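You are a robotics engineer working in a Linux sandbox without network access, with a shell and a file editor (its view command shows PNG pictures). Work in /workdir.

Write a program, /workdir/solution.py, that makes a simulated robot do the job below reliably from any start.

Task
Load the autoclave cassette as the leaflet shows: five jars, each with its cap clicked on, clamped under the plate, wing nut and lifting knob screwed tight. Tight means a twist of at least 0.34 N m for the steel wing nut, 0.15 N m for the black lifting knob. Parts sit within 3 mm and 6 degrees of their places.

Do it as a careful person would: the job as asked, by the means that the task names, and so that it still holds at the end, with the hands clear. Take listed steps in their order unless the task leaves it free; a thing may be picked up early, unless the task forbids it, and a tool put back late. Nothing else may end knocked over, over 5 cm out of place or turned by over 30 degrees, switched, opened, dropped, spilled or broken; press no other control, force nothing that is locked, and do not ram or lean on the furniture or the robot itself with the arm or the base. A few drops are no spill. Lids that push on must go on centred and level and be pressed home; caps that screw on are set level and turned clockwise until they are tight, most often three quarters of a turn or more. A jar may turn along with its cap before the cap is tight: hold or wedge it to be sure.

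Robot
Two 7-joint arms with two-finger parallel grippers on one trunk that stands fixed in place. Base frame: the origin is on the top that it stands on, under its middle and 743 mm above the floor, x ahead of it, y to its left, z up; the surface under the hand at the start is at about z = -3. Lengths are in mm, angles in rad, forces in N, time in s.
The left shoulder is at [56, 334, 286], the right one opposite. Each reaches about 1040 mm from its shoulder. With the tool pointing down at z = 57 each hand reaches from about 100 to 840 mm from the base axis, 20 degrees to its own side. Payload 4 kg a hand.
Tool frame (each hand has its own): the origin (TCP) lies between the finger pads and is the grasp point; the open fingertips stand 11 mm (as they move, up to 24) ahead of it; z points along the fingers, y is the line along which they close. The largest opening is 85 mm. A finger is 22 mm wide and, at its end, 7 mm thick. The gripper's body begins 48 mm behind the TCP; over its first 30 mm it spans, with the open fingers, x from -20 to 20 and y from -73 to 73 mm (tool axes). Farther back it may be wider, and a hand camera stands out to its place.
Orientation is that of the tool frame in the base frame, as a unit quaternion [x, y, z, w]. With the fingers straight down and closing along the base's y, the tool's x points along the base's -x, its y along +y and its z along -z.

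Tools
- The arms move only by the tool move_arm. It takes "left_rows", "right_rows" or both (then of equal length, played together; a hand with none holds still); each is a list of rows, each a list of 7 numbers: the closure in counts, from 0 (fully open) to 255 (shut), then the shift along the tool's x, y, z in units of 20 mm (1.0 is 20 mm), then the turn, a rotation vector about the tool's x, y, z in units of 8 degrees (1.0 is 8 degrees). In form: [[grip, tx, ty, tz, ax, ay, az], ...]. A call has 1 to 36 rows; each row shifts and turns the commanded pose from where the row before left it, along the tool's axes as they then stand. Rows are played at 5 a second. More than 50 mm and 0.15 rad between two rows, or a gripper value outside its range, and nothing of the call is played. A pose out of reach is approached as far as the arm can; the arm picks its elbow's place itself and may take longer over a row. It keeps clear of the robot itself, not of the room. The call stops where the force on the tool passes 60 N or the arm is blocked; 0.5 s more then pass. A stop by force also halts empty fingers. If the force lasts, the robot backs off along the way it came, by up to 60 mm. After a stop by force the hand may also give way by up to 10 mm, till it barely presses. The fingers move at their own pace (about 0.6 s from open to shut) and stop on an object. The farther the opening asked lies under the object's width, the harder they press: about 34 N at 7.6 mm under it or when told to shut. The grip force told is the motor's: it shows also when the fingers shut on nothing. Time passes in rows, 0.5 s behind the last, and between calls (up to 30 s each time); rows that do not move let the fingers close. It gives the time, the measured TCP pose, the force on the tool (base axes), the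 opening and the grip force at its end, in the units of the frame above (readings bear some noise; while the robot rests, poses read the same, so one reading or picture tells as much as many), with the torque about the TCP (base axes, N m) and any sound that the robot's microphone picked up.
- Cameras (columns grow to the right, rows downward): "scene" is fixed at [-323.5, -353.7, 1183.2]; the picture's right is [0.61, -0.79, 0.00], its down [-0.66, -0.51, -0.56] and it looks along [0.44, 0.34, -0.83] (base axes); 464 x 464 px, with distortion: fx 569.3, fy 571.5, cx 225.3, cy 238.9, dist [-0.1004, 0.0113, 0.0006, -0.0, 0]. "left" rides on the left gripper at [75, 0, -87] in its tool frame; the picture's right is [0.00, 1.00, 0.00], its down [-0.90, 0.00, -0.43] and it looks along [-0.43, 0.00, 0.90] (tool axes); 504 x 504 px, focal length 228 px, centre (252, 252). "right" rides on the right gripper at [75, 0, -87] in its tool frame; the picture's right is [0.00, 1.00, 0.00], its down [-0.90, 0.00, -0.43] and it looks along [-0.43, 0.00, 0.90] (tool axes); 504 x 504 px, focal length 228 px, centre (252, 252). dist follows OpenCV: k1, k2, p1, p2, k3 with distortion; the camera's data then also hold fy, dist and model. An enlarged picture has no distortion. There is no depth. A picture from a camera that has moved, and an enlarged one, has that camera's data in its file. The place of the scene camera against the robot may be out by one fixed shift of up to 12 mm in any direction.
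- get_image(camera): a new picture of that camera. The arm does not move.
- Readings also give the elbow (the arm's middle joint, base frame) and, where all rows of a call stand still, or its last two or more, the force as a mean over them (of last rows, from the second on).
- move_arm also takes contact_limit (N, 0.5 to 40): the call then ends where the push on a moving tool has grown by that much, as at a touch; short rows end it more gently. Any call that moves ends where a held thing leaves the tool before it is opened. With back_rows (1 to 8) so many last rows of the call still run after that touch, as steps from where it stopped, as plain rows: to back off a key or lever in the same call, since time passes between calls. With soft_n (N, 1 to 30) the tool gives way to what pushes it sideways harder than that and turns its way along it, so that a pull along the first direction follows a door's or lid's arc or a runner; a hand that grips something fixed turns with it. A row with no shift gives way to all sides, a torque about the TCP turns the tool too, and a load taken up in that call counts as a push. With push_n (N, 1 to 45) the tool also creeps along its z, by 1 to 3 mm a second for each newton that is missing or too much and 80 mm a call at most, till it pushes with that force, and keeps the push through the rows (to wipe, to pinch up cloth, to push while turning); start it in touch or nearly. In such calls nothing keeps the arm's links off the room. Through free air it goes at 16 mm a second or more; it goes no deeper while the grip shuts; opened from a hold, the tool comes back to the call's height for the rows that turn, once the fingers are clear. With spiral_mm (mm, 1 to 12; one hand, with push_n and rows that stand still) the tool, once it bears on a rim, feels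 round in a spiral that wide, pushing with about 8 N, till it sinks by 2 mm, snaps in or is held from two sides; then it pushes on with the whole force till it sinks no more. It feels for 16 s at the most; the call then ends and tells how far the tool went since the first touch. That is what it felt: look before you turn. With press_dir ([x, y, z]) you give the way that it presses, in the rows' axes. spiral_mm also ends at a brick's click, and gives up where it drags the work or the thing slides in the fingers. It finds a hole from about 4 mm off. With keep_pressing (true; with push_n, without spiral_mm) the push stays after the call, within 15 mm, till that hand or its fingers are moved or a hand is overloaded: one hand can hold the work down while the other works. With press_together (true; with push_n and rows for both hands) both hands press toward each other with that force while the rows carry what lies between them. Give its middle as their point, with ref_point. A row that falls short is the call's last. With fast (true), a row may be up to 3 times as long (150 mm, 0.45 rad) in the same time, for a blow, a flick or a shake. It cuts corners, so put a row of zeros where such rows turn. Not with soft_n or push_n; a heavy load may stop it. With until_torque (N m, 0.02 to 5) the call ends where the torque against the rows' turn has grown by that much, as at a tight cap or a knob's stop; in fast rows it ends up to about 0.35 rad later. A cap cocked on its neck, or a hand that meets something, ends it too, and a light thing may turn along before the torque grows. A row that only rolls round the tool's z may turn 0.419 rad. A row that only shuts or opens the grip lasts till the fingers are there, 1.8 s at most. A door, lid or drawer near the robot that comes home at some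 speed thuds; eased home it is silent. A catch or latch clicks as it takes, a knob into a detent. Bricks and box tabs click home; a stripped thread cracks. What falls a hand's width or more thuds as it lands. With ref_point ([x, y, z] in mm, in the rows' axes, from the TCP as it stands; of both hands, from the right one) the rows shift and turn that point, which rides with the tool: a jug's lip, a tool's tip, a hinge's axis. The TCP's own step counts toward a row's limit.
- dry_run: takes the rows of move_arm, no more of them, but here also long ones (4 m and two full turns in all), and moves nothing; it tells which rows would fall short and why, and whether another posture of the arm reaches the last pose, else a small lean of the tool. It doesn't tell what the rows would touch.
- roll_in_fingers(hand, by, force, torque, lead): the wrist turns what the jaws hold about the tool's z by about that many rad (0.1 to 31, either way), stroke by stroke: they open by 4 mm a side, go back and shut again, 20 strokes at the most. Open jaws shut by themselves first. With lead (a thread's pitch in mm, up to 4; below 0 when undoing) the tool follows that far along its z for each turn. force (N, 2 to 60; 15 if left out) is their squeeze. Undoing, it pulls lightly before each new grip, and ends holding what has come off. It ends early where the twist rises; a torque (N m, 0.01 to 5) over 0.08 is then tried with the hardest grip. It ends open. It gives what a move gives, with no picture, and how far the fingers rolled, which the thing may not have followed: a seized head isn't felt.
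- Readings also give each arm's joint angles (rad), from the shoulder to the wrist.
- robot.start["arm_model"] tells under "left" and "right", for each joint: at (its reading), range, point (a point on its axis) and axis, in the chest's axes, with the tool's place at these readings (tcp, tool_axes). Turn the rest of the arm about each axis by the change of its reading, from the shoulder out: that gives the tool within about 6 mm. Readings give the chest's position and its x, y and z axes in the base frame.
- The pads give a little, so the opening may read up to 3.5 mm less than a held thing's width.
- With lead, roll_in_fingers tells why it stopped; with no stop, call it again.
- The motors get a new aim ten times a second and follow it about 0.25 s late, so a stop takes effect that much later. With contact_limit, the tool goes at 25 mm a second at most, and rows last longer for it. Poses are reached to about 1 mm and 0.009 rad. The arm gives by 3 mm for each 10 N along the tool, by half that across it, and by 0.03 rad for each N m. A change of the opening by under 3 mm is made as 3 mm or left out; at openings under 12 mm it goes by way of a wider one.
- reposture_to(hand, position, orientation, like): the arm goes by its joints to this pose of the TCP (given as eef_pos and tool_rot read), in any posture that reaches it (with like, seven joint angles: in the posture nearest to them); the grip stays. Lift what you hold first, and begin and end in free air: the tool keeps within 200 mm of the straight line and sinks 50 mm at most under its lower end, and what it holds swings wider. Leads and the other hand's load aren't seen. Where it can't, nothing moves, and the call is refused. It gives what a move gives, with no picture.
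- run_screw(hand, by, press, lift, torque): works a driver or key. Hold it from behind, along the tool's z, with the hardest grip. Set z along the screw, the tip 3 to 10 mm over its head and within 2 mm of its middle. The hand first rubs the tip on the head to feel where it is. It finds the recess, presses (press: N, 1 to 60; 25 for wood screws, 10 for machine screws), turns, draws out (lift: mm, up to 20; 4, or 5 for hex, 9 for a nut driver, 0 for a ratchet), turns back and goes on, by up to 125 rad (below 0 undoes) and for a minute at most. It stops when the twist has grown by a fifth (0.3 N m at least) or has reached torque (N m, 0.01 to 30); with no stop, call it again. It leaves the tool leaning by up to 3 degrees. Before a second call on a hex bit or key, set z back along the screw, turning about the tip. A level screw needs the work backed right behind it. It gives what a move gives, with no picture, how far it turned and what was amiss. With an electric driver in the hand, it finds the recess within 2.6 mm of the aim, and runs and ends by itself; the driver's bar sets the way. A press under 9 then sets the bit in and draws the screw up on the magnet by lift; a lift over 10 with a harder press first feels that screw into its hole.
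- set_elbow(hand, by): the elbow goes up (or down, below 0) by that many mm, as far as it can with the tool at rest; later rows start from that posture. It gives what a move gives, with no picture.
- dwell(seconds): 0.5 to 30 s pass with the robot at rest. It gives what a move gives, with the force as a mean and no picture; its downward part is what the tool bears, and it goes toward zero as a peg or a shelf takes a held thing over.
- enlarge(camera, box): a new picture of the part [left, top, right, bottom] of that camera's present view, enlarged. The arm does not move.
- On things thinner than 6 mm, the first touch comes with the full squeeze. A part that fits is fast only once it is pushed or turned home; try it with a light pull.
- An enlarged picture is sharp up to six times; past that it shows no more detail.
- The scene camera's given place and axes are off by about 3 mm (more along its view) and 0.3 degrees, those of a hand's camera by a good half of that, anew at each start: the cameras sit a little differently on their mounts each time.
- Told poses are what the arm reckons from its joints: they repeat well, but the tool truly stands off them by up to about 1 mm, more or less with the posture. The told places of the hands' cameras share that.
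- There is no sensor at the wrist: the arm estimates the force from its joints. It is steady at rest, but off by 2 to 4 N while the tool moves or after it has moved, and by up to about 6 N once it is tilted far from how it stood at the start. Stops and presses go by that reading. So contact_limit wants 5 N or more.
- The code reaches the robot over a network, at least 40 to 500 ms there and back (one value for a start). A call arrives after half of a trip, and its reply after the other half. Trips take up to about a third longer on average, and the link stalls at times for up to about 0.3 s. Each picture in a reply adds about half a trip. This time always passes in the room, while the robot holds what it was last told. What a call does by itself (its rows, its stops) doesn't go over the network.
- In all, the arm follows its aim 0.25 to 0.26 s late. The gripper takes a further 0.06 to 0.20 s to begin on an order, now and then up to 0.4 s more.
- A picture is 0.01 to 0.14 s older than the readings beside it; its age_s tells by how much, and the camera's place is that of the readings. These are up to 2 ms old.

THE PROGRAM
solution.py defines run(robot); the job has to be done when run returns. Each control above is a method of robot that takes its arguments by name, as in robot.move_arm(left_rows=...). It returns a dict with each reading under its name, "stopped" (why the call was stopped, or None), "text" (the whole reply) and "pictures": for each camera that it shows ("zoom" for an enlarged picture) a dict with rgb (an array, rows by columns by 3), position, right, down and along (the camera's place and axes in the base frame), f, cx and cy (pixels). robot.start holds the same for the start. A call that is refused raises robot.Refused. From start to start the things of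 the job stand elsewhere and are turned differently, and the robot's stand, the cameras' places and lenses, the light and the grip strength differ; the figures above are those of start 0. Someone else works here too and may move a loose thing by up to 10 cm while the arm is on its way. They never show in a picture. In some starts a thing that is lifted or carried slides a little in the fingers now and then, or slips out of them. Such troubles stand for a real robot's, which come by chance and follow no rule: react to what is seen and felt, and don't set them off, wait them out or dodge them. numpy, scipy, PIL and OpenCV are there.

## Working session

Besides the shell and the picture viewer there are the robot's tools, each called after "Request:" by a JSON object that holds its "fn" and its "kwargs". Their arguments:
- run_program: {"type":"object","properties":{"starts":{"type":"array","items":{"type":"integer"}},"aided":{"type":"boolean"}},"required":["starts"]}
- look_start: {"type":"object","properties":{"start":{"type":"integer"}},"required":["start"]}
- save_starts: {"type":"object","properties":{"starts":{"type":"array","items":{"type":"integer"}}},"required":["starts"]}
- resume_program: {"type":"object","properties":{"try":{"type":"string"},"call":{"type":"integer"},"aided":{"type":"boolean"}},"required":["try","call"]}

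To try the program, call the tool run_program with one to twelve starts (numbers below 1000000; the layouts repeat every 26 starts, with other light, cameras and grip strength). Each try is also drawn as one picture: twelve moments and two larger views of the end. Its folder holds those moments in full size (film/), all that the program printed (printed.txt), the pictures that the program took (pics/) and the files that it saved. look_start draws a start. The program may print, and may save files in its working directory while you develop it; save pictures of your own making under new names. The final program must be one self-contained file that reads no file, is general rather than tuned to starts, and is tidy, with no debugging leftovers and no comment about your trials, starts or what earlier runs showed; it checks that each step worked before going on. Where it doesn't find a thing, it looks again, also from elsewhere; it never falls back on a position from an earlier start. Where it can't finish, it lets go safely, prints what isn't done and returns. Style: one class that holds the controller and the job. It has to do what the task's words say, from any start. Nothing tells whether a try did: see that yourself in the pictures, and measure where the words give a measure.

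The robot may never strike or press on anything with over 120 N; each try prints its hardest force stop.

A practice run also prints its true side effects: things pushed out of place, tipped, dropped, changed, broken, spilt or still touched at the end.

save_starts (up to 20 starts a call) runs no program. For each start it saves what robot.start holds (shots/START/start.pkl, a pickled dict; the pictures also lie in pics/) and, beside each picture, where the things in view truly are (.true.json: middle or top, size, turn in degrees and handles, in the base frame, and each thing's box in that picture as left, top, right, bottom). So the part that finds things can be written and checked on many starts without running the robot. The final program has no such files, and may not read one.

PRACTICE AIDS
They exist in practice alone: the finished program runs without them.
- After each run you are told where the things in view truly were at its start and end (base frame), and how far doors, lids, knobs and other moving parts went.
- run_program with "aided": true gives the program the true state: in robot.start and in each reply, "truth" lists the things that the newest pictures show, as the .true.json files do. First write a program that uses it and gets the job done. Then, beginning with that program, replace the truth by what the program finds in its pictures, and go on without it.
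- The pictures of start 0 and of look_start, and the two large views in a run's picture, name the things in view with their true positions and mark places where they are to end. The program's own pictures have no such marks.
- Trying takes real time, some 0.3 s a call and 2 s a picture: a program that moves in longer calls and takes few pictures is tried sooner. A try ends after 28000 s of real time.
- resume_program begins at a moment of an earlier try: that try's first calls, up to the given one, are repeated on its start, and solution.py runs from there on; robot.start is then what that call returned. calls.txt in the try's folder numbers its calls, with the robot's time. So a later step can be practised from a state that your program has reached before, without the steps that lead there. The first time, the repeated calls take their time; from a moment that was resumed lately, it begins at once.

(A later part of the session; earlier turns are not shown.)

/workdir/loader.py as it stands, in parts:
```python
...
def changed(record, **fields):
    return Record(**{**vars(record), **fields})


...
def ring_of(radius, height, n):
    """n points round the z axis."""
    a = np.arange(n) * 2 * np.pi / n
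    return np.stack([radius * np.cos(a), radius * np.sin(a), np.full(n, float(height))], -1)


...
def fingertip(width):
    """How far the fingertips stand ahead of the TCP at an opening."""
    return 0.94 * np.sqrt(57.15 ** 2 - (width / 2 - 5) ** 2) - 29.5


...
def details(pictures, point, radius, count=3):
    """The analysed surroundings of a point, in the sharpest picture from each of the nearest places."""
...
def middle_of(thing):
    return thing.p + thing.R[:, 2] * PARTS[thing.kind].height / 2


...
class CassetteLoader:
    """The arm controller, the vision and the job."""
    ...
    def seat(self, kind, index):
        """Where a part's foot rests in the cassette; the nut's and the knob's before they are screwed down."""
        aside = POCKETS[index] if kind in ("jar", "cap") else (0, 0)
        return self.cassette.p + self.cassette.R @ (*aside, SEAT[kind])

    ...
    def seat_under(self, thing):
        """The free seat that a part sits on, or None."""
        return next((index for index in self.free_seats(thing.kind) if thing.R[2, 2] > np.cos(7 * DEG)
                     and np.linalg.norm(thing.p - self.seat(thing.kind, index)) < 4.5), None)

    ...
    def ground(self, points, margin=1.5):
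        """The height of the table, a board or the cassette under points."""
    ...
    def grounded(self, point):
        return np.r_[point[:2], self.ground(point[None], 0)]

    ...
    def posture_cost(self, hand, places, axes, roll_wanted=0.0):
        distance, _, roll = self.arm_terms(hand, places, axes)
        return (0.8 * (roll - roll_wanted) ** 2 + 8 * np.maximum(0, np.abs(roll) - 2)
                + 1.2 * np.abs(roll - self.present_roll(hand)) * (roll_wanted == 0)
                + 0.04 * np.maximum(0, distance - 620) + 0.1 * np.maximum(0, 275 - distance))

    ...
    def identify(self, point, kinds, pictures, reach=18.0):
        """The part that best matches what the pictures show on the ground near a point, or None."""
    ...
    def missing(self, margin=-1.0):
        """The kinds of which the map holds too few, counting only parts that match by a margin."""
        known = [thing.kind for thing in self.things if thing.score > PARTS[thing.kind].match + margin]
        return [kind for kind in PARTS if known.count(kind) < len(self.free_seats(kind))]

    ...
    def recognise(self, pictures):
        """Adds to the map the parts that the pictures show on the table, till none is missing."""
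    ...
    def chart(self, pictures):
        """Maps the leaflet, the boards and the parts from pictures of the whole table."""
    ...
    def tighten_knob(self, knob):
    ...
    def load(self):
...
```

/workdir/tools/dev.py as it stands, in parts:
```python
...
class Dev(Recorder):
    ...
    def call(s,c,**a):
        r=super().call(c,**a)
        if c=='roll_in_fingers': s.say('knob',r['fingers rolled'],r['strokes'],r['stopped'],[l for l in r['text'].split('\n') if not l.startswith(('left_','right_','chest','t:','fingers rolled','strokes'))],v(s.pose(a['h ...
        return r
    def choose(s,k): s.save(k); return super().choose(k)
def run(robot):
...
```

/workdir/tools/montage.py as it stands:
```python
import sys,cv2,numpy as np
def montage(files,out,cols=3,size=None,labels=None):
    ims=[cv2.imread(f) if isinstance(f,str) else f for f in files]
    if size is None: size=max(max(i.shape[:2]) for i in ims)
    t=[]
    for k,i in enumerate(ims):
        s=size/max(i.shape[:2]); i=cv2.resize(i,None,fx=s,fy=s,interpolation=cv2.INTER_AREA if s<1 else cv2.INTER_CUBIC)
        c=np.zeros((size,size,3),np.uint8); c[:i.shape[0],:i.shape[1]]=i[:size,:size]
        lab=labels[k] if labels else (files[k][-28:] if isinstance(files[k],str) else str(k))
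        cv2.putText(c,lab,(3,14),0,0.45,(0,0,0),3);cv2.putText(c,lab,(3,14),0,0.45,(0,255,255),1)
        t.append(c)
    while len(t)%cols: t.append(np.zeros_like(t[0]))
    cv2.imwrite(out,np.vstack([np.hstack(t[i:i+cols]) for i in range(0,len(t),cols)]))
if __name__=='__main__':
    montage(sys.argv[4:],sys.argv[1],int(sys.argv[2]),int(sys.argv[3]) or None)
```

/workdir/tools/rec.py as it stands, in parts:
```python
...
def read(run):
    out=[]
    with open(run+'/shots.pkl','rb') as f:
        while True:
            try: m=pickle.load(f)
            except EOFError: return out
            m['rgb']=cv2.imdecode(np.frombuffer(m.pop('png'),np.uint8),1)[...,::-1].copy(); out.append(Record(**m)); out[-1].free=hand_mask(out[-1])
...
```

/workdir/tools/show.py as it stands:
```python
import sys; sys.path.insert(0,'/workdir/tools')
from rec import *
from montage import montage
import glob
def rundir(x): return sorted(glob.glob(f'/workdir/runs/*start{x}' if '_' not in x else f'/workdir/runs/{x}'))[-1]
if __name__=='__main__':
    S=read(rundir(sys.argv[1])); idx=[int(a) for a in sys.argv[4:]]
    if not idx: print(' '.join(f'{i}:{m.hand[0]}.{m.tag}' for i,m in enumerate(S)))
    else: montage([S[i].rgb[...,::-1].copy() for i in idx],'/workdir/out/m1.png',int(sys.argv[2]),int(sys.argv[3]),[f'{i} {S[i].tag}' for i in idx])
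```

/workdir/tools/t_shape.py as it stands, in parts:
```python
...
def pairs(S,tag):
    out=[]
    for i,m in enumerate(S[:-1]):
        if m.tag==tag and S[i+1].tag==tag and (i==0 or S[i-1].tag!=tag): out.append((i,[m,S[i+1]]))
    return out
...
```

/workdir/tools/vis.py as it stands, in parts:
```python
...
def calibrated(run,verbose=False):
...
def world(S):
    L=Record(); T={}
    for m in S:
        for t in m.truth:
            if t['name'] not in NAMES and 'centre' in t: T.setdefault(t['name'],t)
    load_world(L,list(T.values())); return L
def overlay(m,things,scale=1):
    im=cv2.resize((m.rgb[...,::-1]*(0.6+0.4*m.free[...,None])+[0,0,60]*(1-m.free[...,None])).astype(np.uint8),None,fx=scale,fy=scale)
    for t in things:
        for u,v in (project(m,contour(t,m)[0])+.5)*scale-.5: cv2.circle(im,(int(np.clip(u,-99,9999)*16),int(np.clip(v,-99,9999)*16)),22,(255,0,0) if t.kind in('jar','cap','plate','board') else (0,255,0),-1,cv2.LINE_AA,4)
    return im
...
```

```bash
cd /workdir && cat runs/022_start30/log.txt; tail -12 runs/022_start30/stops.txt
```

```text
t10 #5 cassette 334.1,75.6,0.0
t34 #20 calib right 0.8,0.5,2.2 334.2,74.1,-7.3
t80 #61 calib left 0.1,-0.0,3.7 333.9,73.9,-7.5
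t91 #73 chart 0.69 0.83,0.93 c11:1.06 c:1.03 c:1.00 c:0.98 c:0.94 j:1.06 j:1.00 j:0.99 j:0.96 j:0.94 k92:0.82 n:0.67 p:0.80 r:1.30 missing []
t118 #84 grip jar 283,498,-7 tilt 0 s1.09 err -0.4,-0.2,-0.5 tilt 0 l D cost0 49.9
t134 #93   left jar 389.1,49.8,12.1 tilt 0
t148 #104 grip jar 347,330,0 tilt 0 s1.14 err 0.3,0.1,-0.6 tilt 0 l D cost0 50.6
t162 #113   left jar 374.2,119.0,11.3 tilt 0
t177 #124 grip jar 320,411,0 tilt 0 s1.21 err -0.0,-0.1,-0.6 tilt 0 l D cost0 50.6
t191 #133   left jar 304.4,125.3,11.7 tilt 0
t205 #144 grip jar 256,377,1 tilt 0 s1.10 err -0.3,0.2,-0.5 tilt 0 l D cost7 50.6
t221 #153   left jar 276.0,61.4,11.5 tilt 0
t241 #166 grip jar 54,448,-8 tilt 0 s1.16 err -0.1,-0.4,-0.6 tilt 0 l - cost29 50.9
t253 #173   left jar 381.2,267.5,7.3 tilt 0
t266 #184 grip jar 382,267,0 tilt 0 s1.18 err -0.2,0.0,-0.7 tilt 0 l D cost0 50.9
t281 #193   left jar 326.9,13.4,11.6 tilt 0
t293 #204 grip cap 541,65,-8 tilt 0 s1.23 err 0.1,-1.3,-0.9 tilt 0 l D cost1 50.6
t308 #213   left cap 389.2,48.9,73.9 tilt 0 snap
t327 #226 grip cap 239,238,1 tilt 0 s1.26 err 0.4,0.1,-0.6 tilt 0 r D cost0 51.8
t341 #235   left cap 374.7,120.1,73.9 tilt 0 snap
t354 #246 grip cap 136,127,-7 tilt 0 s1.21 err -0.0,-0.3,-0.7 tilt 0 r D cost0 51.5
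t369 #255   left cap 304.3,126.6,74.1 tilt 0 snap
t382 #266 grip cap 132,35,-7 tilt 0 s1.13 err 0.2,0.1,-0.6 tilt 0 r D cost0 51.5
t396 #275   left cap 276.2,62.1,73.9 tilt 0 snap
t410 #286 grip cap 134,263,-2 tilt 11 s1.22 err 0.3,0.4,-0.8 tilt 12 r D cost17 51.5
t425 #295   left cap 329.1,14.0,73.9 tilt 0 snap
t437 #306 grip plate 449,-231,1 tilt 0 s0.78 err -0.2,-0.6,-0.4 tilt 0 r D cost0 33.6
t454 #316   left plate 334.9,74.7,85.2 tilt 0
t472 #329 grip ring 164,-135,-8 tilt 0 s1.19 err -0.6,0.1,-0.6 tilt 0 l D cost0 25.0
t488 #339   left ring 334.3,73.5,104.4 tilt 0
t500 #350 grip nut 310,-74,-8 tilt 0 s0.77 err -0.1,0.3,-0.1 tilt 0 l D cost14 17.9
t515 #360   left nut 334.0,74.0,123.8 tilt 0
t531 #375 AROUND 334,74,116 k92:0.82 n90:0.45 missing []
t551 #383 NO PICK nut -118,8,1
t551 #386 AROUND -118,18,1 k92:0.82 missing ['nut']
t551 #386 SEARCH
t594 #448 chart 0.67 0.91,0.90 k90:0.82 n93:0.51 missing []
t610 #454 NO PICK nut 195,560,2
t616 #462 AROUND 193,571,2 k90:0.82 n81:0.40 missing []
t637 #479 NO PICK nut -88,489,-0
t641 #486 AROUND -86,490,2 k90:0.82 n89:0.52 missing []
t654 #494 NO PICK nut -107,330,2
t659 #496 AROUND -96,328,2 k90:0.82 missing ['nut']
t659 #496 SEARCH
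t705 #559 chart 0.70 0.90,0.92 k89:0.86 n84:0.41 missing []
t728 #564 NO PICK nut 253,568,1
t734 #572 AROUND 251,578,2 k89:0.86 n99:0.45 missing []
t751 #578 NO PICK nut -38,499,3
t753 #582 AROUND -41,509,1 k89:0.86 n93:0.53 missing []
t760 #587 NO PICK nut 235,594,2
t766 #595 AROUND 234,605,1 k89:0.86 n78:0.51 missing []
t787 #611 NO PICK nut -37,520,2
t794 #616 AROUND -58,498,2 k89:0.86 n85:0.48 missing []
t804 #621 NO PICK nut 210,601,1
t809 #629 AROUND 211,591,2 k89:0.86 n98:0.41 missing []
t824 #634 NO PICK nut -59,496,3
t827 #638 AROUND -63,506,1 k89:0.86 n95:0.51 missing []
t836 #643 NO PICK nut 177,583,2
t841 #651 AROUND 174,593,1 k89:0.86 n86:0.43 missing []
t855 #656 NO PICK nut 390,627,3
t861 #664 AROUND 392,617,4 k89:0.86 n89:0.43 missing []
t876 #669 NO PICK nut 118,543,1
stopped, because the nut could not be fitted; not fitted: 1 x nut, 1 x knob
end 882.2 real 1201 cpu 126 mem 200
  t188 l ['play', 'lower', 'sink'] [304.1, 125.1, 70.6] [0.9, -1.1, 2.9] stopped in row 9 (left hand):   
  t218 l ['play', 'lower', 'sink'] [274.2, 59.8, 69.2] [0.7, -1.6, 0.0] stopped in row 9 (left hand):   
  t251 l ['play', 'lower', 'set_down'] [387.5, 265.7, 63.8] [3.0, 0.0, 0.3] stopped in row 14 (left hand):  
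  t278 l ['play', 'lower', 'sink'] [326.9, 13.6, 71.2] [0.8, -1.1, 0.3] stopped in row 9 (left hand):   
  t305 l ['play', 'lower', 'sink'] [389.5, 48.5, 89.4] [1.5, -0.8, 2.4] stopped in row 14 (left hand): snap 
  t338 r ['play', 'lower', 'sink'] [374.9, 119.8, 88.7] [0.1, 1.6, -0.1] stopped in row 13 (right hand) snap 
  t366 r ['play', 'lower', 'sink'] [304.5, 126.7, 89.2] [0.3, 2.5, 2.2] stopped in row 13 (right hand) snap 
  t393 r ['play', 'lower', 'sink'] [276.7, 62.4, 89.1] [0.2, 0.1, 0.3] stopped in row 14 (right hand) snap 
  t422 r ['play', 'lower', 'sink'] [332.4, 13.0, 91.1] [1.4, 1.6, 0.6] stopped in row 14 (right hand) snap 
  t451 r ['play', 'lower', 'sink'] [336.1, 74.7, 107.4] [-0.6, 0.8, -3.2] stopped in row 14 (right hand)  
  t486 l ['play', 'lower', 'sink'] [334.8, 73.0, 123.5] [1.2, 0.1, 2.5] stopped in row 9 (left hand):   
  t513 l ['play', 'lower', 'sink'] [334.0, 73.8, 143.4] [1.2, 1.1, 1.9] stopped in row 4 (left hand):   
```

```bash
cd /workdir && awk '$1>=345 && $1<=376' runs/022_start30/moves.txt | cut -c1-150; sed -n '361,372p' runs/022_start30/calls.txt | cut -c1-200; python3 tools/show.py runs/022_start30 | tr '\n' ' ' | cut -c1-2500
```

```text
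345 t492.7 l move_arm 4 play/follow/travel [309.7 -73.3  93.4] tilt0 d490 b-58 roll42 sw7 [221.2, 134.0, 622.0] [0.904, 0.649, -0.169, 1.705, 0.141, 0
348 t494.8 l move_arm 3 play/follow/travel [310.3 -74.   93.7] tilt0 d491 b-58 roll42 sw7 [222.0, 134.0, 621.0] [0.904, 0.651, -0.169, 1.702, 0.141, 0
349 t498.9 l move_arm 17 play/lower/grip [309.8 -74.   18.5] tilt0 d478 b-58 roll42 sw7 [243.1, 95.9, 583.9] [0.927, 0.785, -0.136, 1.749, 0.166, 0.62
350 t500.2 l move_arm 1 play/jaws/grip [309.8 -74.1  18.6] tilt0 d478 b-58 roll42 sw7 [243.1, 95.9, 583.9] [0.927, 0.785, -0.136, 1.749, 0.166, 0.62, 
351 t501.9 l move_arm 5 play/pick/pick [310.2 -73.9 103.6] tilt0 d493 b-58 roll42 sw7 [217.9, 138.1, 625.0] [0.906, 0.634, -0.164, 1.693, 0.131, 0.829
353 t505.0 l move_arm 11 play/follow/travel [284.5  18.3 184.4] tilt0 d437 b-54 roll102 sw-1 [133.7, 217.2, 684.1] [1.03, 0.325, 0.117, 1.899, -0.052,
356 t508.2 l move_arm 7 play/deliver/insert_on_rod [334.3  73.5 171.9] tilt0 d424 b-43 roll91 sw-2 [152.1, 229.8, 683.9] [0.867, 0.326, 0.152, 1.948, 
357 t510.9 l move_arm 10 play/lower/sink [334.5  73.5 152.4] tilt0 d415 b-43 roll91 sw-2 [160.9, 219.9, 679.1] [0.864, 0.36, 0.147, 1.977, -0.068, 0.8
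358 t512.6 l move_arm 4 play/lower/sink [334.   73.8 143.4] tilt0 d412 b-43 roll91 sw-2 [166.0, 215.0, 677.2] [0.86, 0.377, 0.145, 1.988, -0.072, 0.78
359 t513.7 l move_arm 1 play/jaws/release [334.   73.9 143.3] tilt0 d412 b-43 roll91 sw-2 [166.0, 215.0, 677.2] [0.86, 0.377, 0.145, 1.988, -0.072, 0.
360 t515.0 l move_arm 3 play/shift/release [334.2  74.5 203.7] tilt0 d439 b-43 roll91 sw-2 [138.0, 244.9, 690.0] [0.873, 0.276, 0.154, 1.897, -0.047, 
362 t516.5 l move_arm 3 play/follow/travel [334.2  74.2 180.9] tilt0 d428 b-43 roll91 sw-2 [148.0, 235.1, 686.0] [0.867, 0.311, 0.15, 1.934, -0.056, 0
363 t519.5 l move_arm 12 play/lower/stand_over [333.8  74.1 130.1] tilt0 d406 b-43 roll91 sw-2 [173.0, 209.0, 673.0] [0.855, 0.401, 0.138, 2.009, -0.0
364 t520.4 l move_arm 1 play/grip_on_rod/tighten_nut [333.9  73.9 130.5] tilt0 d405 b-43 roll91 sw-2 [171.9, 208.9, 672.9] [0.855, 0.4, 0.138, 2.009, 
365 t521.9 l move_arm 1 play/jaws/grip_on_rod [333.9  74.  130.5] tilt0 d405 b-43 roll91 sw-2 [171.9, 208.9, 672.9] [0.853, 0.4, 0.136, 2.009, -0.075,
366 t523.3 l move_arm 1 play/jaws/grip_on_rod [333.9  74.  130.5] tilt0 d406 b-43 roll90 sw-2 [171.9, 208.9, 672.9] [0.853, 0.4, 0.136, 2.009, -0.075,
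367 t525.4 l move_arm 7 play/shift/rise [334.   74.4 242.2] tilt0 d460 b-43 roll90 sw-1 [125.9, 261.0, 696.1] [0.871, 0.227, 0.15, 1.822, -0.035, 1.09
369 t528.9 l move_arm 13 play/follow/travel [353.2 138.5 326.2] tilt0 d494 b-33 roll-0 sw1 [97.1, 311.0, 705.0] [0.609, 0.099, 0.044, 1.693, -0.009, 1
373 t531.4 l move_arm 5 play/follow/travel [271.2  51.1 327. ] tilt0 d496 b-53 roll-0 sw2 [94.9, 301.9, 704.0] [0.796, 0.108, -0.134, 1.681, 0.01, 1.3
361 515.2 s dry_run
362 516.5 s move_arm
363 519.5 s move_arm
364 520.4 s move_arm
365 521.9 s move_arm
366 523.3 s move_arm
367 525.4 s move_arm
368 525.6 s dry_run
369 528.9 s move_arm
370 529.1 s get_image
371 529.4 s enlarge
372 529.7 s dry_runTraceback (most recent call last):
  File "/workdir/tools/show.py", line 7, in <module>
    S=read(rundir(sys.argv[1])); idx=[int(a) for a in sys.argv[4:]]
           ~~~~~~^^^^^^^^^^^^^
  File "/workdir/tools/show.py", line 5, in rundir
    def rundir(x): return sorted(glob.glob(f'/workdir/runs/*start{x}' if '_' not in x else f'/workdir/runs/{x}'))[-1]
                          ~~~~~~~~~~~~~~~~~~~~~~~~~~~~~~~~~~~~~~~~~~~~~~~~~~~~~~~~~~~~~~~~~~~~~~~~~~~~~~~~~~~~~~~^^^^
IndexError: list index out of range
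```

```bash
cd /workdir && python3 tools/show.py 022_start30 | tr '\n' ' ' | cut -c1-3000; cat tools/t_fix.py tools/vis.py tools/t_view.py tools/t_rec.py
```

```text
0:r.survey 1:r.calib 2:r.calib 3:r.calib 4:r.calib 5:r.survey 6:r.survey 7:r.survey 8:r.survey 9:r.survey 10:r.survey 11:r.survey 12:r.survey 13:r.survey 14:r.survey 15:r.survey 16:r.survey 17:r.survey 18:r.survey 19:r.survey 20:r.survey 21:l.calib 22:l.calib 23:l.calib 24:l.calib 25:l.survey 26:l.survey 27:l.survey 28:l.survey 29:l.survey 30:l.survey 31:l.pick jar 32:l.pick jar 33:l.pick jar 34:l.held jar 35:l.cassette jar 36:l.pick jar 37:l.pick jar 38:l.pick jar 39:l.held jar 40:l.cassette jar 41:l.pick jar 42:l.pick jar 43:l.pick jar 44:l.held jar 45:l.cassette jar 46:l.pick jar 47:l.pick jar 48:l.pick jar 49:l.held jar 50:l.cassette jar 51:l.pick jar 52:l.pick jar 53:l.pick jar 54:l.held jar 55:l.pick jar 56:l.pick jar 57:l.pick jar 58:l.held jar 59:l.cassette jar 60:l.pick cap 61:l.pick cap 62:l.pick cap 63:l.held cap 64:l.cassette cap 65:r.pick cap 66:r.pick cap 67:r.pick cap 68:r.held cap 69:r.cassette cap 70:r.pick cap 71:r.pick cap 72:r.pick cap 73:r.held cap 74:r.cassette cap 75:r.pick cap 76:r.pick cap 77:r.pick cap 78:r.held cap 79:r.cassette cap 80:r.pick cap 81:r.pick cap 82:r.pick cap 83:r.held cap 84:r.cassette cap 85:r.pick plate 86:r.pick plate 87:r.pick plate 88:r.held plate 89:r.cassette plate 90:l.pick ring 91:l.pick ring 92:l.pick ring 93:l.held ring 94:l.cassette ring 95:l.pick nut 96:l.pick nut 97:l.pick nut 98:l.held nut 99:l.cassette nut 100:l.around 101:l.around 102:l.around 103:l.around 104:r.pick nut 105:r.pick nut 106:r.search 107:r.search 108:r.search 109:r.search 110:r.search 111:r.search 112:r.search 113:r.search 114:r.search 115:r.search 116:r.search 117:r.search 118:r.search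 119:r.search 120:r.search 121:r.search 122:r.search 123:r.search 124:r.search 125:r.search 126:r.search 127:r.search 128:r.search 129:r.search 130:l.search 131:l.search 132:l.search 133:l.search 134:l.search 135:l.search 136:l.search 137:l.search 138:l.search 139:l.search 140:l.search 141:l.search 142:l.search 143:l.search 144:l.search 145:l.search 146:l.pick nut 147:l.pick nut 148:l.around 149:l.around 150:l.around 151:l.around 152:r.pick nut 153:r.pick nut 154:r.pick nut 155:l.around 156:l.around 157:r.pick nut 158:r.pick nut 159:r.search 160:r.search 161:r.search 162:r.search 163:r.search 164:r.search 165:r.search 166:r.search 167:r.search 168:r.search 169:r.search 170:r.search 171:r.search 172:r.search 173:r.search 174:r.search 175:r.search 176:r.search 177:r.search 178:r.search 179:r.search 180:r.search 181:r.search 182:r.search 183:l.search 184:l.search 185:l.search 186:l.search 187:l.search 188:l.search 189:l.search 190:l.search 191:l.search 192:l.search 193:l.search 194:l.search 195:l.search 196:l.search 197:l.search 198:l.search 199:l.pick nut 200:l.pick nut 201:l.around 202:l.around 203:l.around 204:l.around 205:l.pick nut 206:l.pick nut 207:l.around 208:l.around 209:l.pick nut 210:l.pick nut 211:l.around 212:l.around 213:l.around 214:l.around 215:l.pick nut 216:l.pick nut 217:l.pick nut 218:l.around 219:l.around 220:l.pick nut 22
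import sys; sys.path.insert(0,'/workdir/tools')
from t_shape import *
def fake():
    return CassetteLoader(Record(start=pickle.load(open('/workdir/shots/0/start.pkl','rb'))))
yaw=lambda R: np.degrees(np.arctan2(R[1,0],R[0,0]))
if __name__=='__main__':
  ims=[]
  for run in RUNS+['018_start27']:
    S=read(rundir(run)); P=[m for m in S if m.tag=='survey' and not m.box]; W=world(S); L=fake(); t0=time.time()
    c=L.find_fixture('cassette',P[:1],np.array([340,0.]),190,np.arange(0,72,5)*DEG); print(run,'cass',(c.p-W.cassette.p).round(1),round((yaw(c.R)-yaw(W.cassette.R)+36)%72-36,1),round(c.edges,2),round(time.time()-t0,1))
    L.table=W.table; F=[c]
    for kind,off,reach,hs in (('leaflet',(190,295,0),130,np.arange(-20,21,2)),('board',(0,270,0),130,np.arange(-24,25,2)),('board',(0,-275,0),130,np.arange(-24,25,2)),('plate',(30,-290,0),200,np.zeros(1))):
        t0=time.time(); f=L.find_fixture(kind,P,c.p+off,reach,hs*DEG); F.append(f)
        T={'leaflet':[getattr(W,'leaflet',None)],'board':W.boards,'plate':[truth_of(m,'plate',f.p) for m in P]}[kind]; t=min([t for t in T if t],key=lambda t:np.linalg.norm(t.p-f.p),default=f)
        print('   ',kind,((f.p-t.p)@f.R).round(1),round(yaw(f.R)-yaw(t.R),1),round(f.edges,2),round(time.time()-t0,1))
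    ims+=[overlay(P[i],F) for i in (0,-2)]
  montage(ims,'/workdir/out/m1.png',4,380)
"""dev only: recorded runs with calibrated cameras; overlays"""
from show import *
import loader, time
def true_cassette(S):
    b=next(t for m in S for t in m.truth if 'cassette base' in t['name']); return Record(kind='dots',p=np.array([*b['centre'][:2],b['foot_top_z'][0]]),R=turn(UP,(b['yaw']-90)*DEG))
def calibrated(run,verbose=False):
    S=read(rundir(run)); C=true_cassette(S); corr={}
    if any(m.corr.any() for m in S): return S
    for h in HANDS:
        P=[analyse(Record(**vars(m))) for m in S if m.tag=='calib' and m.hand==h]
        F=[refine(scan([C],[m],12,2)[0],[m],[4,4,4,1e-4,1e-4,.05],3)[0] for m in P]; t=changed(F[0],p=np.mean([f.p for f in F],0))
        t,c=refine(t,P,[9,9,9,.002,.002,.1],6,camera_spread=[2,2,2,.005,.005,.005])
        c[:3]+=(C.p[2]-t.p[2])*UP@P[0].R; corr[h]=c
        if verbose: print(run,h,(t.p-C.p).round(2),(rotvec(t.R@C.R.T)/DEG).round(2),c[:3].round(2),(c[3:]/DEG).round(2),round(t.edges,2))
    return [corrected(m,corr[m.hand]) for m in S]
def world(S):
    L=Record(); T={}
    for m in S:
        for t in m.truth:
            if t['name'] not in NAMES and 'centre' in t: T.setdefault(t['name'],t)
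    load_world(L,list(T.values())); return L
def overlay(m,things,scale=1):
    im=cv2.resize((m.rgb[...,::-1]*(0.6+0.4*m.free[...,None])+[0,0,60]*(1-m.free[...,None])).astype(np.uint8),None,fx=scale,fy=scale)
    for t in things:
        for u,v in (project(m,contour(t,m)[0])+.5)*scale-.5: cv2.circle(im,(int(np.clip(u,-99,9999)*16),int(np.clip(v,-99,9999)*16)),22,(255,0,0) if t.kind in('jar','cap','plate','board') else (0,255,0),-1,cv2.LINE_AA,4)
    return im
RUNS=['019_start28','021_start30','021_start33','021_start38','021_start43']
from t_fix import *
ims=[];lab=[]
for a in sys.argv[3:]:
    run,I=a.split(':'); S=calibrated(run); W=world(S); L=fake(); L.table=W.table; L.cassette=W.cassette; L.boards=W.boards
    for i in map(int,I.split(',')):
        m=S[i]; kind=m.tag.split()[1]
        if m.tag.startswith('held'):
            p,R=m.tool; L.held[m.hand]=h=Record(**m.held); L.pose=lambda hand:m.tool; L.picture=lambda *a:m; L.measure_held(m.hand); f=changed(h,p=p+R@h.p,R=R@h.R)
        else:
            P=[m] if S[i-1].tag!=m.tag else S[i-1:i+1]; f=L.identify(m.point,[kind],P)
        ims.append(overlay(m,[f] if f else [])); lab.append('%d %s'%(i,f and round(np.degrees(np.arccos(min(1,f.R[2,2]))))))
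montage(ims,'/workdir/out/m1.png',int(sys.argv[1]),int(sys.argv[2]),lab)
from t_fix import *
tilt=lambda t: round(np.degrees(np.arccos(np.clip(t.R[2,2],-1,1))))
for run in sys.argv[1:]:
    S=calibrated(run); A=[m for m in S if m.tag=='survey']; P=[m for m in A if not m.box]; W=world(S); L=fake(); t0=time.time()
    L.table=W.table; L.cassette=c=W.cassette
    L.leaflet=L.find_fixture('leaflet',P,c.p+(190,295,0),130,np.arange(-20,21,2)*DEG); h=yaw(L.leaflet.R)
    L.boards=[L.find_fixture('board',P,c.p+L.leaflet.R@(0,y,0),70,(h+np.arange(-10,11,2))*DEG) for y in (270,-275)]
    print(run,' '.join('%.2f %.1f;'%(b.edges,min([np.linalg.norm(b.p-t.p) for t in W.boards])) for b in L.boards))
    T=[to_thing(t,W.boards) for t in {tuple(t['centre']):t for m in A for t in m.truth if t['name'] in NAMES}.values()]
    false=[]; err=lambda f: min([np.linalg.norm(middle_of(t)-middle_of(f)) for t in T if t.kind==f.kind]+[99])
    def report(point,pm,thing):
        false.append('%s%d:%.2f@%d,%d'%(thing.kind[0],tilt(thing),thing.score,*thing.p[:2]) if thing and err(thing)>10 else '')
    L.report=report; L.recognise(A)
    print('  ',' '.join('%s%d:%.2f/%.1f'%(f.kind[0],tilt(f),f.score,err(f)) for f in sorted(L.things,key=lambda f:f.kind)))
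    print('   false',*filter(None,false),'n',len(false),'time %.0f'%(time.time()-t0),len(L.things),'of',len(T))
```

```bash
cd /workdir
cat > tools/off.py <<'E'
"""dev only: offline helpers for runs recorded by dev.py (022 and later)"""
import sys; sys.path.insert(0,'/workdir/tools')
from vis import *
v=lambda a,n=1: ','.join('%.*f'%(n,x) for x in a)
tilt=lambda t: round(np.degrees(np.arccos(np.clip(t.R[2,2],-1,1))))
_start=pickle.load(open('/workdir/shots/0/start.pkl','rb'))
def at(m):
    L=CassetteLoader(Record(start=_start)); L.table=m.table; L.cassette=Record(**m.cassette); L.boards=[Record(**b) for b in m.boards]; L.leaflet=m.leaflet
    L.filled={k:set(x) for k,x in m.filled.items()}; return L
def desc(t): return t and '%s%d:%.2f@%s'%(t.kind,tilt(t),t.score,v(middle_of(t),0))
def truths(m,kind): return [(v(t['centre'],0),t['tilt']) for t in m.truth if NAMES.get(t['name'])==kind]
E
cat > /tmp/a.py <<'E'
import sys; sys.path.insert(0,'/workdir/tools')
from off import *
S=read(rundir('022_start30')); ims=[]
L=at(S[100]); P=S[100:104]
f=L.identify(L.seat('nut',0),['nut'],P,24); print(desc(f),[desc(x) for x in L.debug])
f=max(L.debug,key=lambda t:t.score)
ims+=[overlay(d,[f],3) for d in details(P,f.p,60)][:2]
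for pt,P in (((-118,18,0),S[100:104]),((193,571,0),S[106:146]),((-86,490,0),S[148:152]),((-96,328,0),S[155:157])):
    pt=L.grounded(np.array(pt,float)); f=L.identify(pt,['nut'],P); print(desc(f)); f=max(L.debug,key=lambda t:t.score)
    ims+=[overlay(d,[f],3) for d in details(P,f.p,90)][:1]
montage(ims,'/workdir/out/m1.png',3,330)
E
python3 /tmp/a.py
```

```text
None ['nut3:0.34@334,74,127', 'nut2:0.33@334,74,127', 'nut4:0.34@334,74,127']
nut90:0.51@-133,28,1
nut93:0.52@180,568,2
nut99:0.39@-67,503,1
nut89:0.52@-96,328,2
```

View /workdir/out/m1.png

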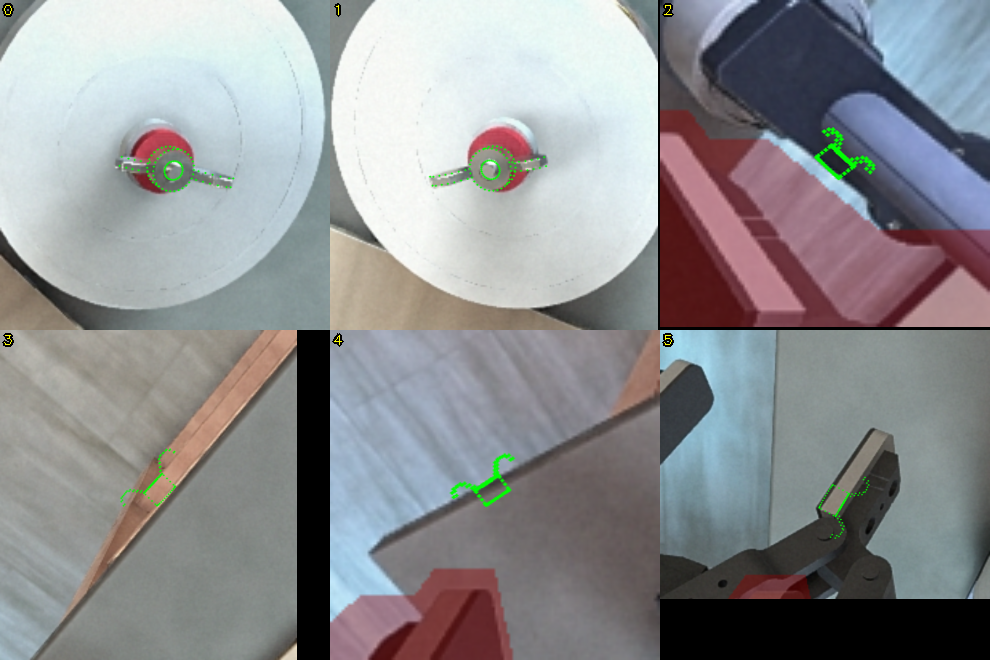

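```bash
cd /workdir && cat > tools/ed.py <<'E'
"""dev only: exact replacements in loader.py"""
def sub(*pairs,path='/workdir/loader.py'):
    s=open(path).read()
    for a,b in zip(pairs[::2],pairs[1::2]):
        assert s.count(a)==1,(s.count(a),a)
        s=s.replace(a,b)
    open(path,'w').write(s)
E
cat > /tmp/e.py <<'E'
import sys; sys.path.insert(0,'/workdir/tools')
from ed import sub
sub('''part.band - part.depth[0] + fingertip(width) - fingertip(part.width))''','''part.band - part.depth[0] + fingertip(part.width) - fingertip(width))''',
'''    points, tangents, sharp = [], [], []
    for circle in dict.fromkeys(shape.circles + shape.profile):
        ring = ring_of(1, 0, int(np.clip(circle[0] * 2, 30, 44)))
''','''    points, tangents, sharp = [], [], []
    openness = min(1, 0.35 + abs(eye[2]) / np.linalg.norm(eye))
    for circle in dict.fromkeys(shape.circles + shape.profile):
        ring = ring_of(1, 0, int(np.clip(circle[0] * 2, 30, 44) * openness))
''',
'''afloat = abs((hull[:, 2] - self.ground(hull, 0)).min())''','''afloat = abs((hull[:, 2] - self.ground(hull, 0)).min()) * (self.seat_under(thing) is None)''')
E
python3 /tmp/e.py && python3 /tmp/a.py
cat > tools/t_chart.py <<'E'
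from off import *
for run in sys.argv[1:]:
    S=calibrated(run); A=[m for m in S if m.tag=='survey']; t0=time.time()
    if not hasattr(A[0],'whole'):
        W=world(S); L=CassetteLoader(Record(start=pickle.load(open('/workdir/shots/0/start.pkl','rb')))); L.table=W.table; L.cassette=W.cassette
        for m in A: m.whole=not m.box
    else: A=A[1:]; L=at(A[-1])
    T=list({tuple(t['centre']):t for m in A for t in m.truth if t['name'] in NAMES}.values())
    false=[]; err=lambda f: min([np.linalg.norm(t['centre']-middle_of(f)) for t in T if NAMES[t['name']]==f.kind]+[99])
    rem=L.remember
    def report(thing):
        false.append('%s%d:%.2f@%d,%d'%(thing.kind[0],tilt(thing),thing.score,*thing.p[:2]) if thing and err(thing)>10 else ''); rem(thing)
    L.remember=report; L.chart(A)
    print(run,' '.join('%s%d:%.2f/%.1f'%(f.kind[0],tilt(f),f.score,err(f)) for f in sorted(L.things,key=lambda f:f.kind)))
    print('   false',*filter(None,false),'n',len(false),'time %.0f'%(time.time()-t0),len(L.things),'of',len(T))
E
python3 tools/t_chart.py 022_start30 021_start33 021_start38 021_start43 019_start28 018_start27
```

```text
nut2:0.48@334,74,127 ['nut3:0.47@334,74,127', 'nut2:0.48@334,74,127', 'nut4:0.46@334,74,127']
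None
nut93:0.41@190,570,1
None
None
022_start30 c11:1.07/1.9 c0:1.03/0.9 c0:1.00/0.9 c0:0.98/1.7 c0:0.94/1.1 j0:1.06/1.0 j0:1.00/1.4 j0:0.99/0.6 j0:0.96/0.8 j0:0.94/0.6 k91:0.87/1.1 n0:0.67/0.3 p0:0.80/1.3 r0:1.30/0.6
   false n 14 time 14 14 of 14
021_start33 c0:1.11/1.3 c0:1.02/1.3 c8:1.01/1.3 c0:0.99/2.0 c0:0.95/2.0 j0:1.08/0.9 j0:0.97/1.9 j0:0.93/1.1 j0:0.89/0.7 j0:0.81/1.5 k92:0.59/1.1 n0:0.45/1.2 r0:0.80/0.8
   false n 46 time 23 13 of 14
021_start38 c0:1.11/0.7 c0:1.08/1.2 c14:1.07/3.3 c12:1.00/2.3 c0:0.97/2.0 j0:1.02/1.1 j0:1.02/0.2 j0:0.99/1.2 j0:0.98/1.0 j0:0.96/1.2 k87:0.65/0.9 n0:0.67/0.6 p5:0.78/1.5 r0:1.31/1.4
   false n 14 time 11 14 of 14
021_start43 c0:1.13/1.0 c11:1.13/1.6 c0:1.06/1.1 c6:1.03/2.2 c14:1.01/0.5 j0:1.06/0.8 j0:1.02/1.2 j0:0.98/1.4 j0:0.97/0.7 j0:0.95/0.9 k87:0.70/0.5 n0:0.62/0.5 p0:0.81/0.5 r0:1.32/0.5
   false n 14 time 11 14 of 14
019_start28 c0:1.24/0.7 c2:1.05/4.1 c0:0.99/0.3 c5:0.86/2.7 c3:0.84/3.8 j0:1.08/0.6 j0:1.03/0.8 j0:0.98/0.6 j0:0.96/0.7 j0:0.95/0.8 k89:0.72/1.1 n0:0.58/1.1 p0:0.81/0.4 r0:1.27/0.3
   false n 14 time 11 14 of 14
018_start27 c0:1.03/1.0 c0:1.01/1.0 c0:0.99/0.8 c0:0.98/1.0 c14:0.87/0.9 j0:0.96/0.8 j0:0.93/0.4 j0:0.91/0.4 j0:0.84/0.6 j0:0.74/0.8 k91:0.75/1.1 n0:0.58/1.4 p0:0.78/0.6 r0:1.14/0.9
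   false n 46 time 16 14 of 14
```

```bash
cd /workdir && cat > /tmp/e.py <<'E'
import sys; sys.path.insert(0,'/workdir/tools')
from ed import sub
sub('''total = cost + 5 * self.parked[hand] + self.posture_cost(hand, places, axes)''',
'''total = cost + 5 * self.parked[hand] + 30 * self.misses_at(thing, [hand])
                total += self.posture_cost(hand, places, axes)''',
'''        thing.score -= 0.1 * sum(np.linalg.norm(thing.p - place) < 20 for place in self.phantoms)
''','''        thing.score -= 0.1 * self.misses_at(thing)
''',
'''        self.phantoms = []
''','''        self.misses = []
''',
'''self.phantoms.append(thing.p)''','''self.misses.append((hand, thing.p))''',
'''    def remember(self, thing):
''','''    def misses_at(self, thing, hands=HANDS):
        """How often a close look has failed to show a part where the map has this one."""
        return sum(hand in hands and np.linalg.norm(thing.p - place) < 20 for hand, place in self.misses)

    def remember(self, thing):
''',
'''    def recognise(self, pictures):
        """Adds to the map the parts that the pictures show on the table, till none is missing."""
''','''    def recognise(self, pictures, near, radius):
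        """Adds to the map the parts that the pictures show on the table near a point, till none is missing."""
''',
'''        promise = cv2.GaussianBlur(''','''        on_table &= np.linalg.norm((grid - near)[..., :2], axis=-1) < radius
        promise = cv2.GaussianBlur(''',
'''            for place, radius in taken:
                promise[np.linalg.norm((grid - place)[..., :2], axis=-1) < radius] = 0''',
'''            for place, size in taken:
                promise[np.linalg.norm((grid - place)[..., :2], axis=-1) < size] = 0''',
'''["plate"], pictures))
        self.recognise(pictures)''','''["plate"], pictures))
        self.recognise(pictures, self.cassette.p, np.inf)''',
'''        self.recognise(pictures)
        if np.linalg.norm((point - self.cassette.p)[:2]) < 200:''','''        self.recognise(pictures, point, 260)
        if np.linalg.norm((point - self.cassette.p)[:2]) < 200:''',
'''        for point in points if kind in self.missing() else ():''','''        for point in points:''',
'''- 0.08 * (axis[2] < -0.7) - 0.25''','''- 0.08 * (axis[2] < (0.7 if thing.kind == "nut" else -0.7)) - 0.25''',
'''        for _ in range(14):
            thing = self.choose''','''        for _ in range(20):
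            thing = self.choose''')
E
python3 /tmp/e.py && python3 -c "import loader" && ls runs/022_start30/states | tr '\n' ' ' && python3 - <<'E'
import pickle,sys; sys.path.insert(0,'/workdir')
d=pickle.load(open('/workdir/runs/022_start30/states/0339_nut.pkl','rb')); d['misses']=d.pop('phantoms'); pickle.dump(d,open('/workdir/out/st.pkl','wb'))
E
```

```text
0073_jar.pkl 0093_jar.pkl 0113_jar.pkl 0133_jar.pkl 0153_jar.pkl 0173_jar.pkl 0193_cap.pkl 0213_cap.pkl 0235_cap.pkl 0255_cap.pkl 0275_cap.pkl 0295_plate.pkl 0316_ring.pkl 0339_nut.pkl 0367_nut.pkl 0383_nut.pkl 0454_nut.pkl 0479_nut.pkl 0494_nut.pkl 0564_nut.pkl 0578_nut.pkl 0587_nut.pkl 0611_nut.pkl 0621_nut.pkl 0634_nut.pkl 0643_nut.pkl 0656_nut.pkl 
```

Request:
{"fn": "resume_program", "kwargs": {"try": "022_start30", "call": 339, "aided": true}}

```text
start 30: the program ran to its end; ended at 851 s after 207 calls; force stops 0; side effects: none; picture: runs/023_start30/film.png
truly, at the start (base frame, mm): steel cassette base middle [334.0, 74.0, 64.0], turned -77.0 degrees; squash paste jar middle [320.0, 411.0, 36.0], turned -77.0 degrees; squash paste jar middle [54.0, 448.0, 28.0], turned -111.0 degrees; squash paste jar middle [347.0, 330.0, 36.0], turned -26.0 degrees; squash paste jar middle [283.0, 498.0, 28.0], turned -156.0 degrees; squash paste jar middle [256.0, 377.0, 36.0], turned -2.0 degrees; clamping plate middle [449.0, -230.0, 11.0], turned -76.0 degrees; red buffer ring middle [165.0, -135.0, -1.0], turned -27.0 degrees; gold press-on cap middle [239.0, 238.0, 7.0], turned 126.0 degrees; gold press-on cap middle [541.0, 66.0, -1.0], turned 29.0 degrees; gold press-on cap middle [132.0, 35.0, -1.0], turned -41.0 degrees; gold press-on cap middle [136.0, 127.0, -1.0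], turned -69.0 degrees; steel wing nut middle [310.0, -74.0, 3.0], turned 164.0 degrees; black lifting knob middle [311.0, -217.0, 15.0], turned -22.0 degrees; cassette leaflet middle [562.0, 403.0, 125.0], turned -77.0 degrees; cassette parts board middle [400.0, -243.0, -3.0], turned -76.0 degrees
truly, at the end (base frame, mm): steel cassette base middle [334.0, 75.0, 64.0], turned -77.0 degrees; squash paste jar middle [304.0, 127.0, 40.0], turned -111.0 degrees; squash paste jar middle [328.0, 14.0, 40.0], turned 82.0 degrees; squash paste jar middle [374.0, 120.0, 40.0], turned -110.0 degrees; squash paste jar middle [389.0, 50.0, 40.0], turned 86.0 degrees; squash paste jar middle [276.0, 62.0, 40.0], turned -140.0 degrees; clamping plate middle [335.0, 75.0, 88.0], turned -33.0 degrees; red buffer ring middle [334.0, 74.0, 104.0], turned 8.0 degrees; gold press-on cap middle [328.0, 14.0, 72.0], turned 82.0 degrees; gold press-on cap middle [304.0, 127.0, 72.0], turned -27.0 degrees; steel wing nut middle [334.0, 75.0, 121.0], turned -169.0 degrees; black lifting knob middle [334.0, 75.0, 148.0], turned 17.0 degrees; radio middle [308.0, -601.0, 239.0], turned -167.0 degrees; radio volume knob middle [246.0, -563.0, 199.0], turned to 0.0 degrees (shut 0.0, open 270.0); pink balsam middle [549.0, -528.0, 229.0], turned 103.0 degrees; radio tuning knob middle [200.0, -573.0, 199.0], turned to 0.0 degrees (shut 0.0, open 270.0)
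truly, parts that move: radio volume knob turns from 0 (shut) to 270 (open) degrees: 0 at the start, 0 to 0 on the way, 0 at the end; kitchen window handle turns from 0 (shut) to 90 (open) degrees: 0 at the start, 0 to 0 on the way, 0 at the end; radio tuning knob turns from 0 (shut) to 270 (open) degrees: 0 at the start, 0 to 0 on the way, 0 at the end
```

```bash
cd /workdir && cat runs/023_start30/log.txt; tail -12 runs/023_start30/stops.txt
```

```text
t502 #351 grip nut 310,-74,-8 tilt 0 s0.70 err -0.0,0.2,-0.1 tilt 0 l D cost14 17.9
t517 #361   left nut 333.8,74.5,124.0 tilt 0
t692 #488 nut turns 6.19 sd 0.07,0.13 0.08 29:-0.05 29:-0.05 29:-0.05 29:0.07 29:0.27 1:0.22 13:0.25 15:0.28 13:0.40 8:0.42 8:0.53 8:0.75
t710 #502 grip knob 328,-218,14 tilt 90 s0.95 err -0.4,-0.1,-1.3 tilt 90 l - cost37 27.2
t725 #510   left knob 297.3,-179.8,7.6 tilt 0
t738 #521 grip knob 298,-180,0 tilt 0 s0.76 err -0.3,-0.8,-0.6 tilt 0 l D cost1 28.2
t756 #530   caught? 6.0 140.1 True
t758 #532   left knob 333.8,74.0,140.1 tilt 0
t833 #538 knob 17.279 6 None [] 333.6,73.5,177.0
the cassette is loaded
end 851.3 real 728 cpu 4 mem 156
  t514 l ['play', 'lower', 'sink'] [334.0, 74.0, 143.6] [1.8, -0.5, 2.5] stopped in row 4 (left hand):   
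  t722 l ['play', 'lower', 'set_down'] [308.8, -173.1, 37.3] [1.6, 1.2, 2.2] stopped in row 14 (left hand):  
  t748 l ['play', 'lower', 'sink'] [333.3, 73.7, 174.2] [1.5, -0.5, 1.9] stopped in row 11 (left hand):  
  t756 l ['play', 'lower', 'caught'] [334.0, 74.8, 173.5] [2.1, 0.4, 3.0] stopped in row 6 (left hand):   
```

```bash
cd /workdir && tail -14 runs/023_start30/calls.txt; grep -h -i -A3 "knob" runs/021_start30/log.txt | tail -12 | cut -c1-600
cat > /tmp/e.py <<'E'
import sys; sys.path.insert(0,'/workdir/tools')
from ed import sub
sub('''[l for l in r['text'].split('\\n') if not l.startswith(('left_','right_','chest','t:','fingers rolled','strokes'))]''','''[l for l in r['text'].split('\\n') if not l.startswith(('left_','right_','chest','t:'))],[k for k in r if not k.startswith(('left_','right_','chest'))]''',
'''    def choose(s,k)''','''    def tighten_knob(s,k):
        r=super().tighten_knob(k); super().tighten_knob(changed(k,p=k.p-3*UP)); return r
    def choose(s,k)''',path='/workdir/tools/dev.py')
E
python3 /tmp/e.py
```

```text
533 758.5 s dry_run
534 763.0 s move_arm
535 766.1 s move_arm
536 767.0 s move_arm
537 768.8 s move_arm
538 833.4 s roll_in_fingers
539 834.8 s move_arm
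540 836.7 s move_arm
541 837.8 s move_arm
542 839.1 s move_arm
543 839.3 s dry_run
544 844.0 s move_arm
545 846.5 s set_elbow
546 851.3 s move_arm
  knob dir: truth -14 seen 168
  knob dir: truth -14 seen 175
t712 pick knob [ 327. -223.   15.] left ('R', 28.2, 32.9)
  in hand [0.5 1.1 1.3] tilt 90 mine 90
t725 released knob [ 304.7 -166.5    7.1] true-mine [ 1.3 -2.5  0.9] 0
t742 pick knob [ 306. -169.    1.] left ('D', 28.2, 32.5)
knob at 142.61102802286433
knob at 142.20799199764897 [3.6, 1.0, 1.8]
caught at 142.2079864791342
826.8 {'stopped': None, 't': 826.8, 'fingers rolled': 15.359, 'strokes': 6, 'pictures': {}} [334.1  74.3 175.8]
end 829.0
```

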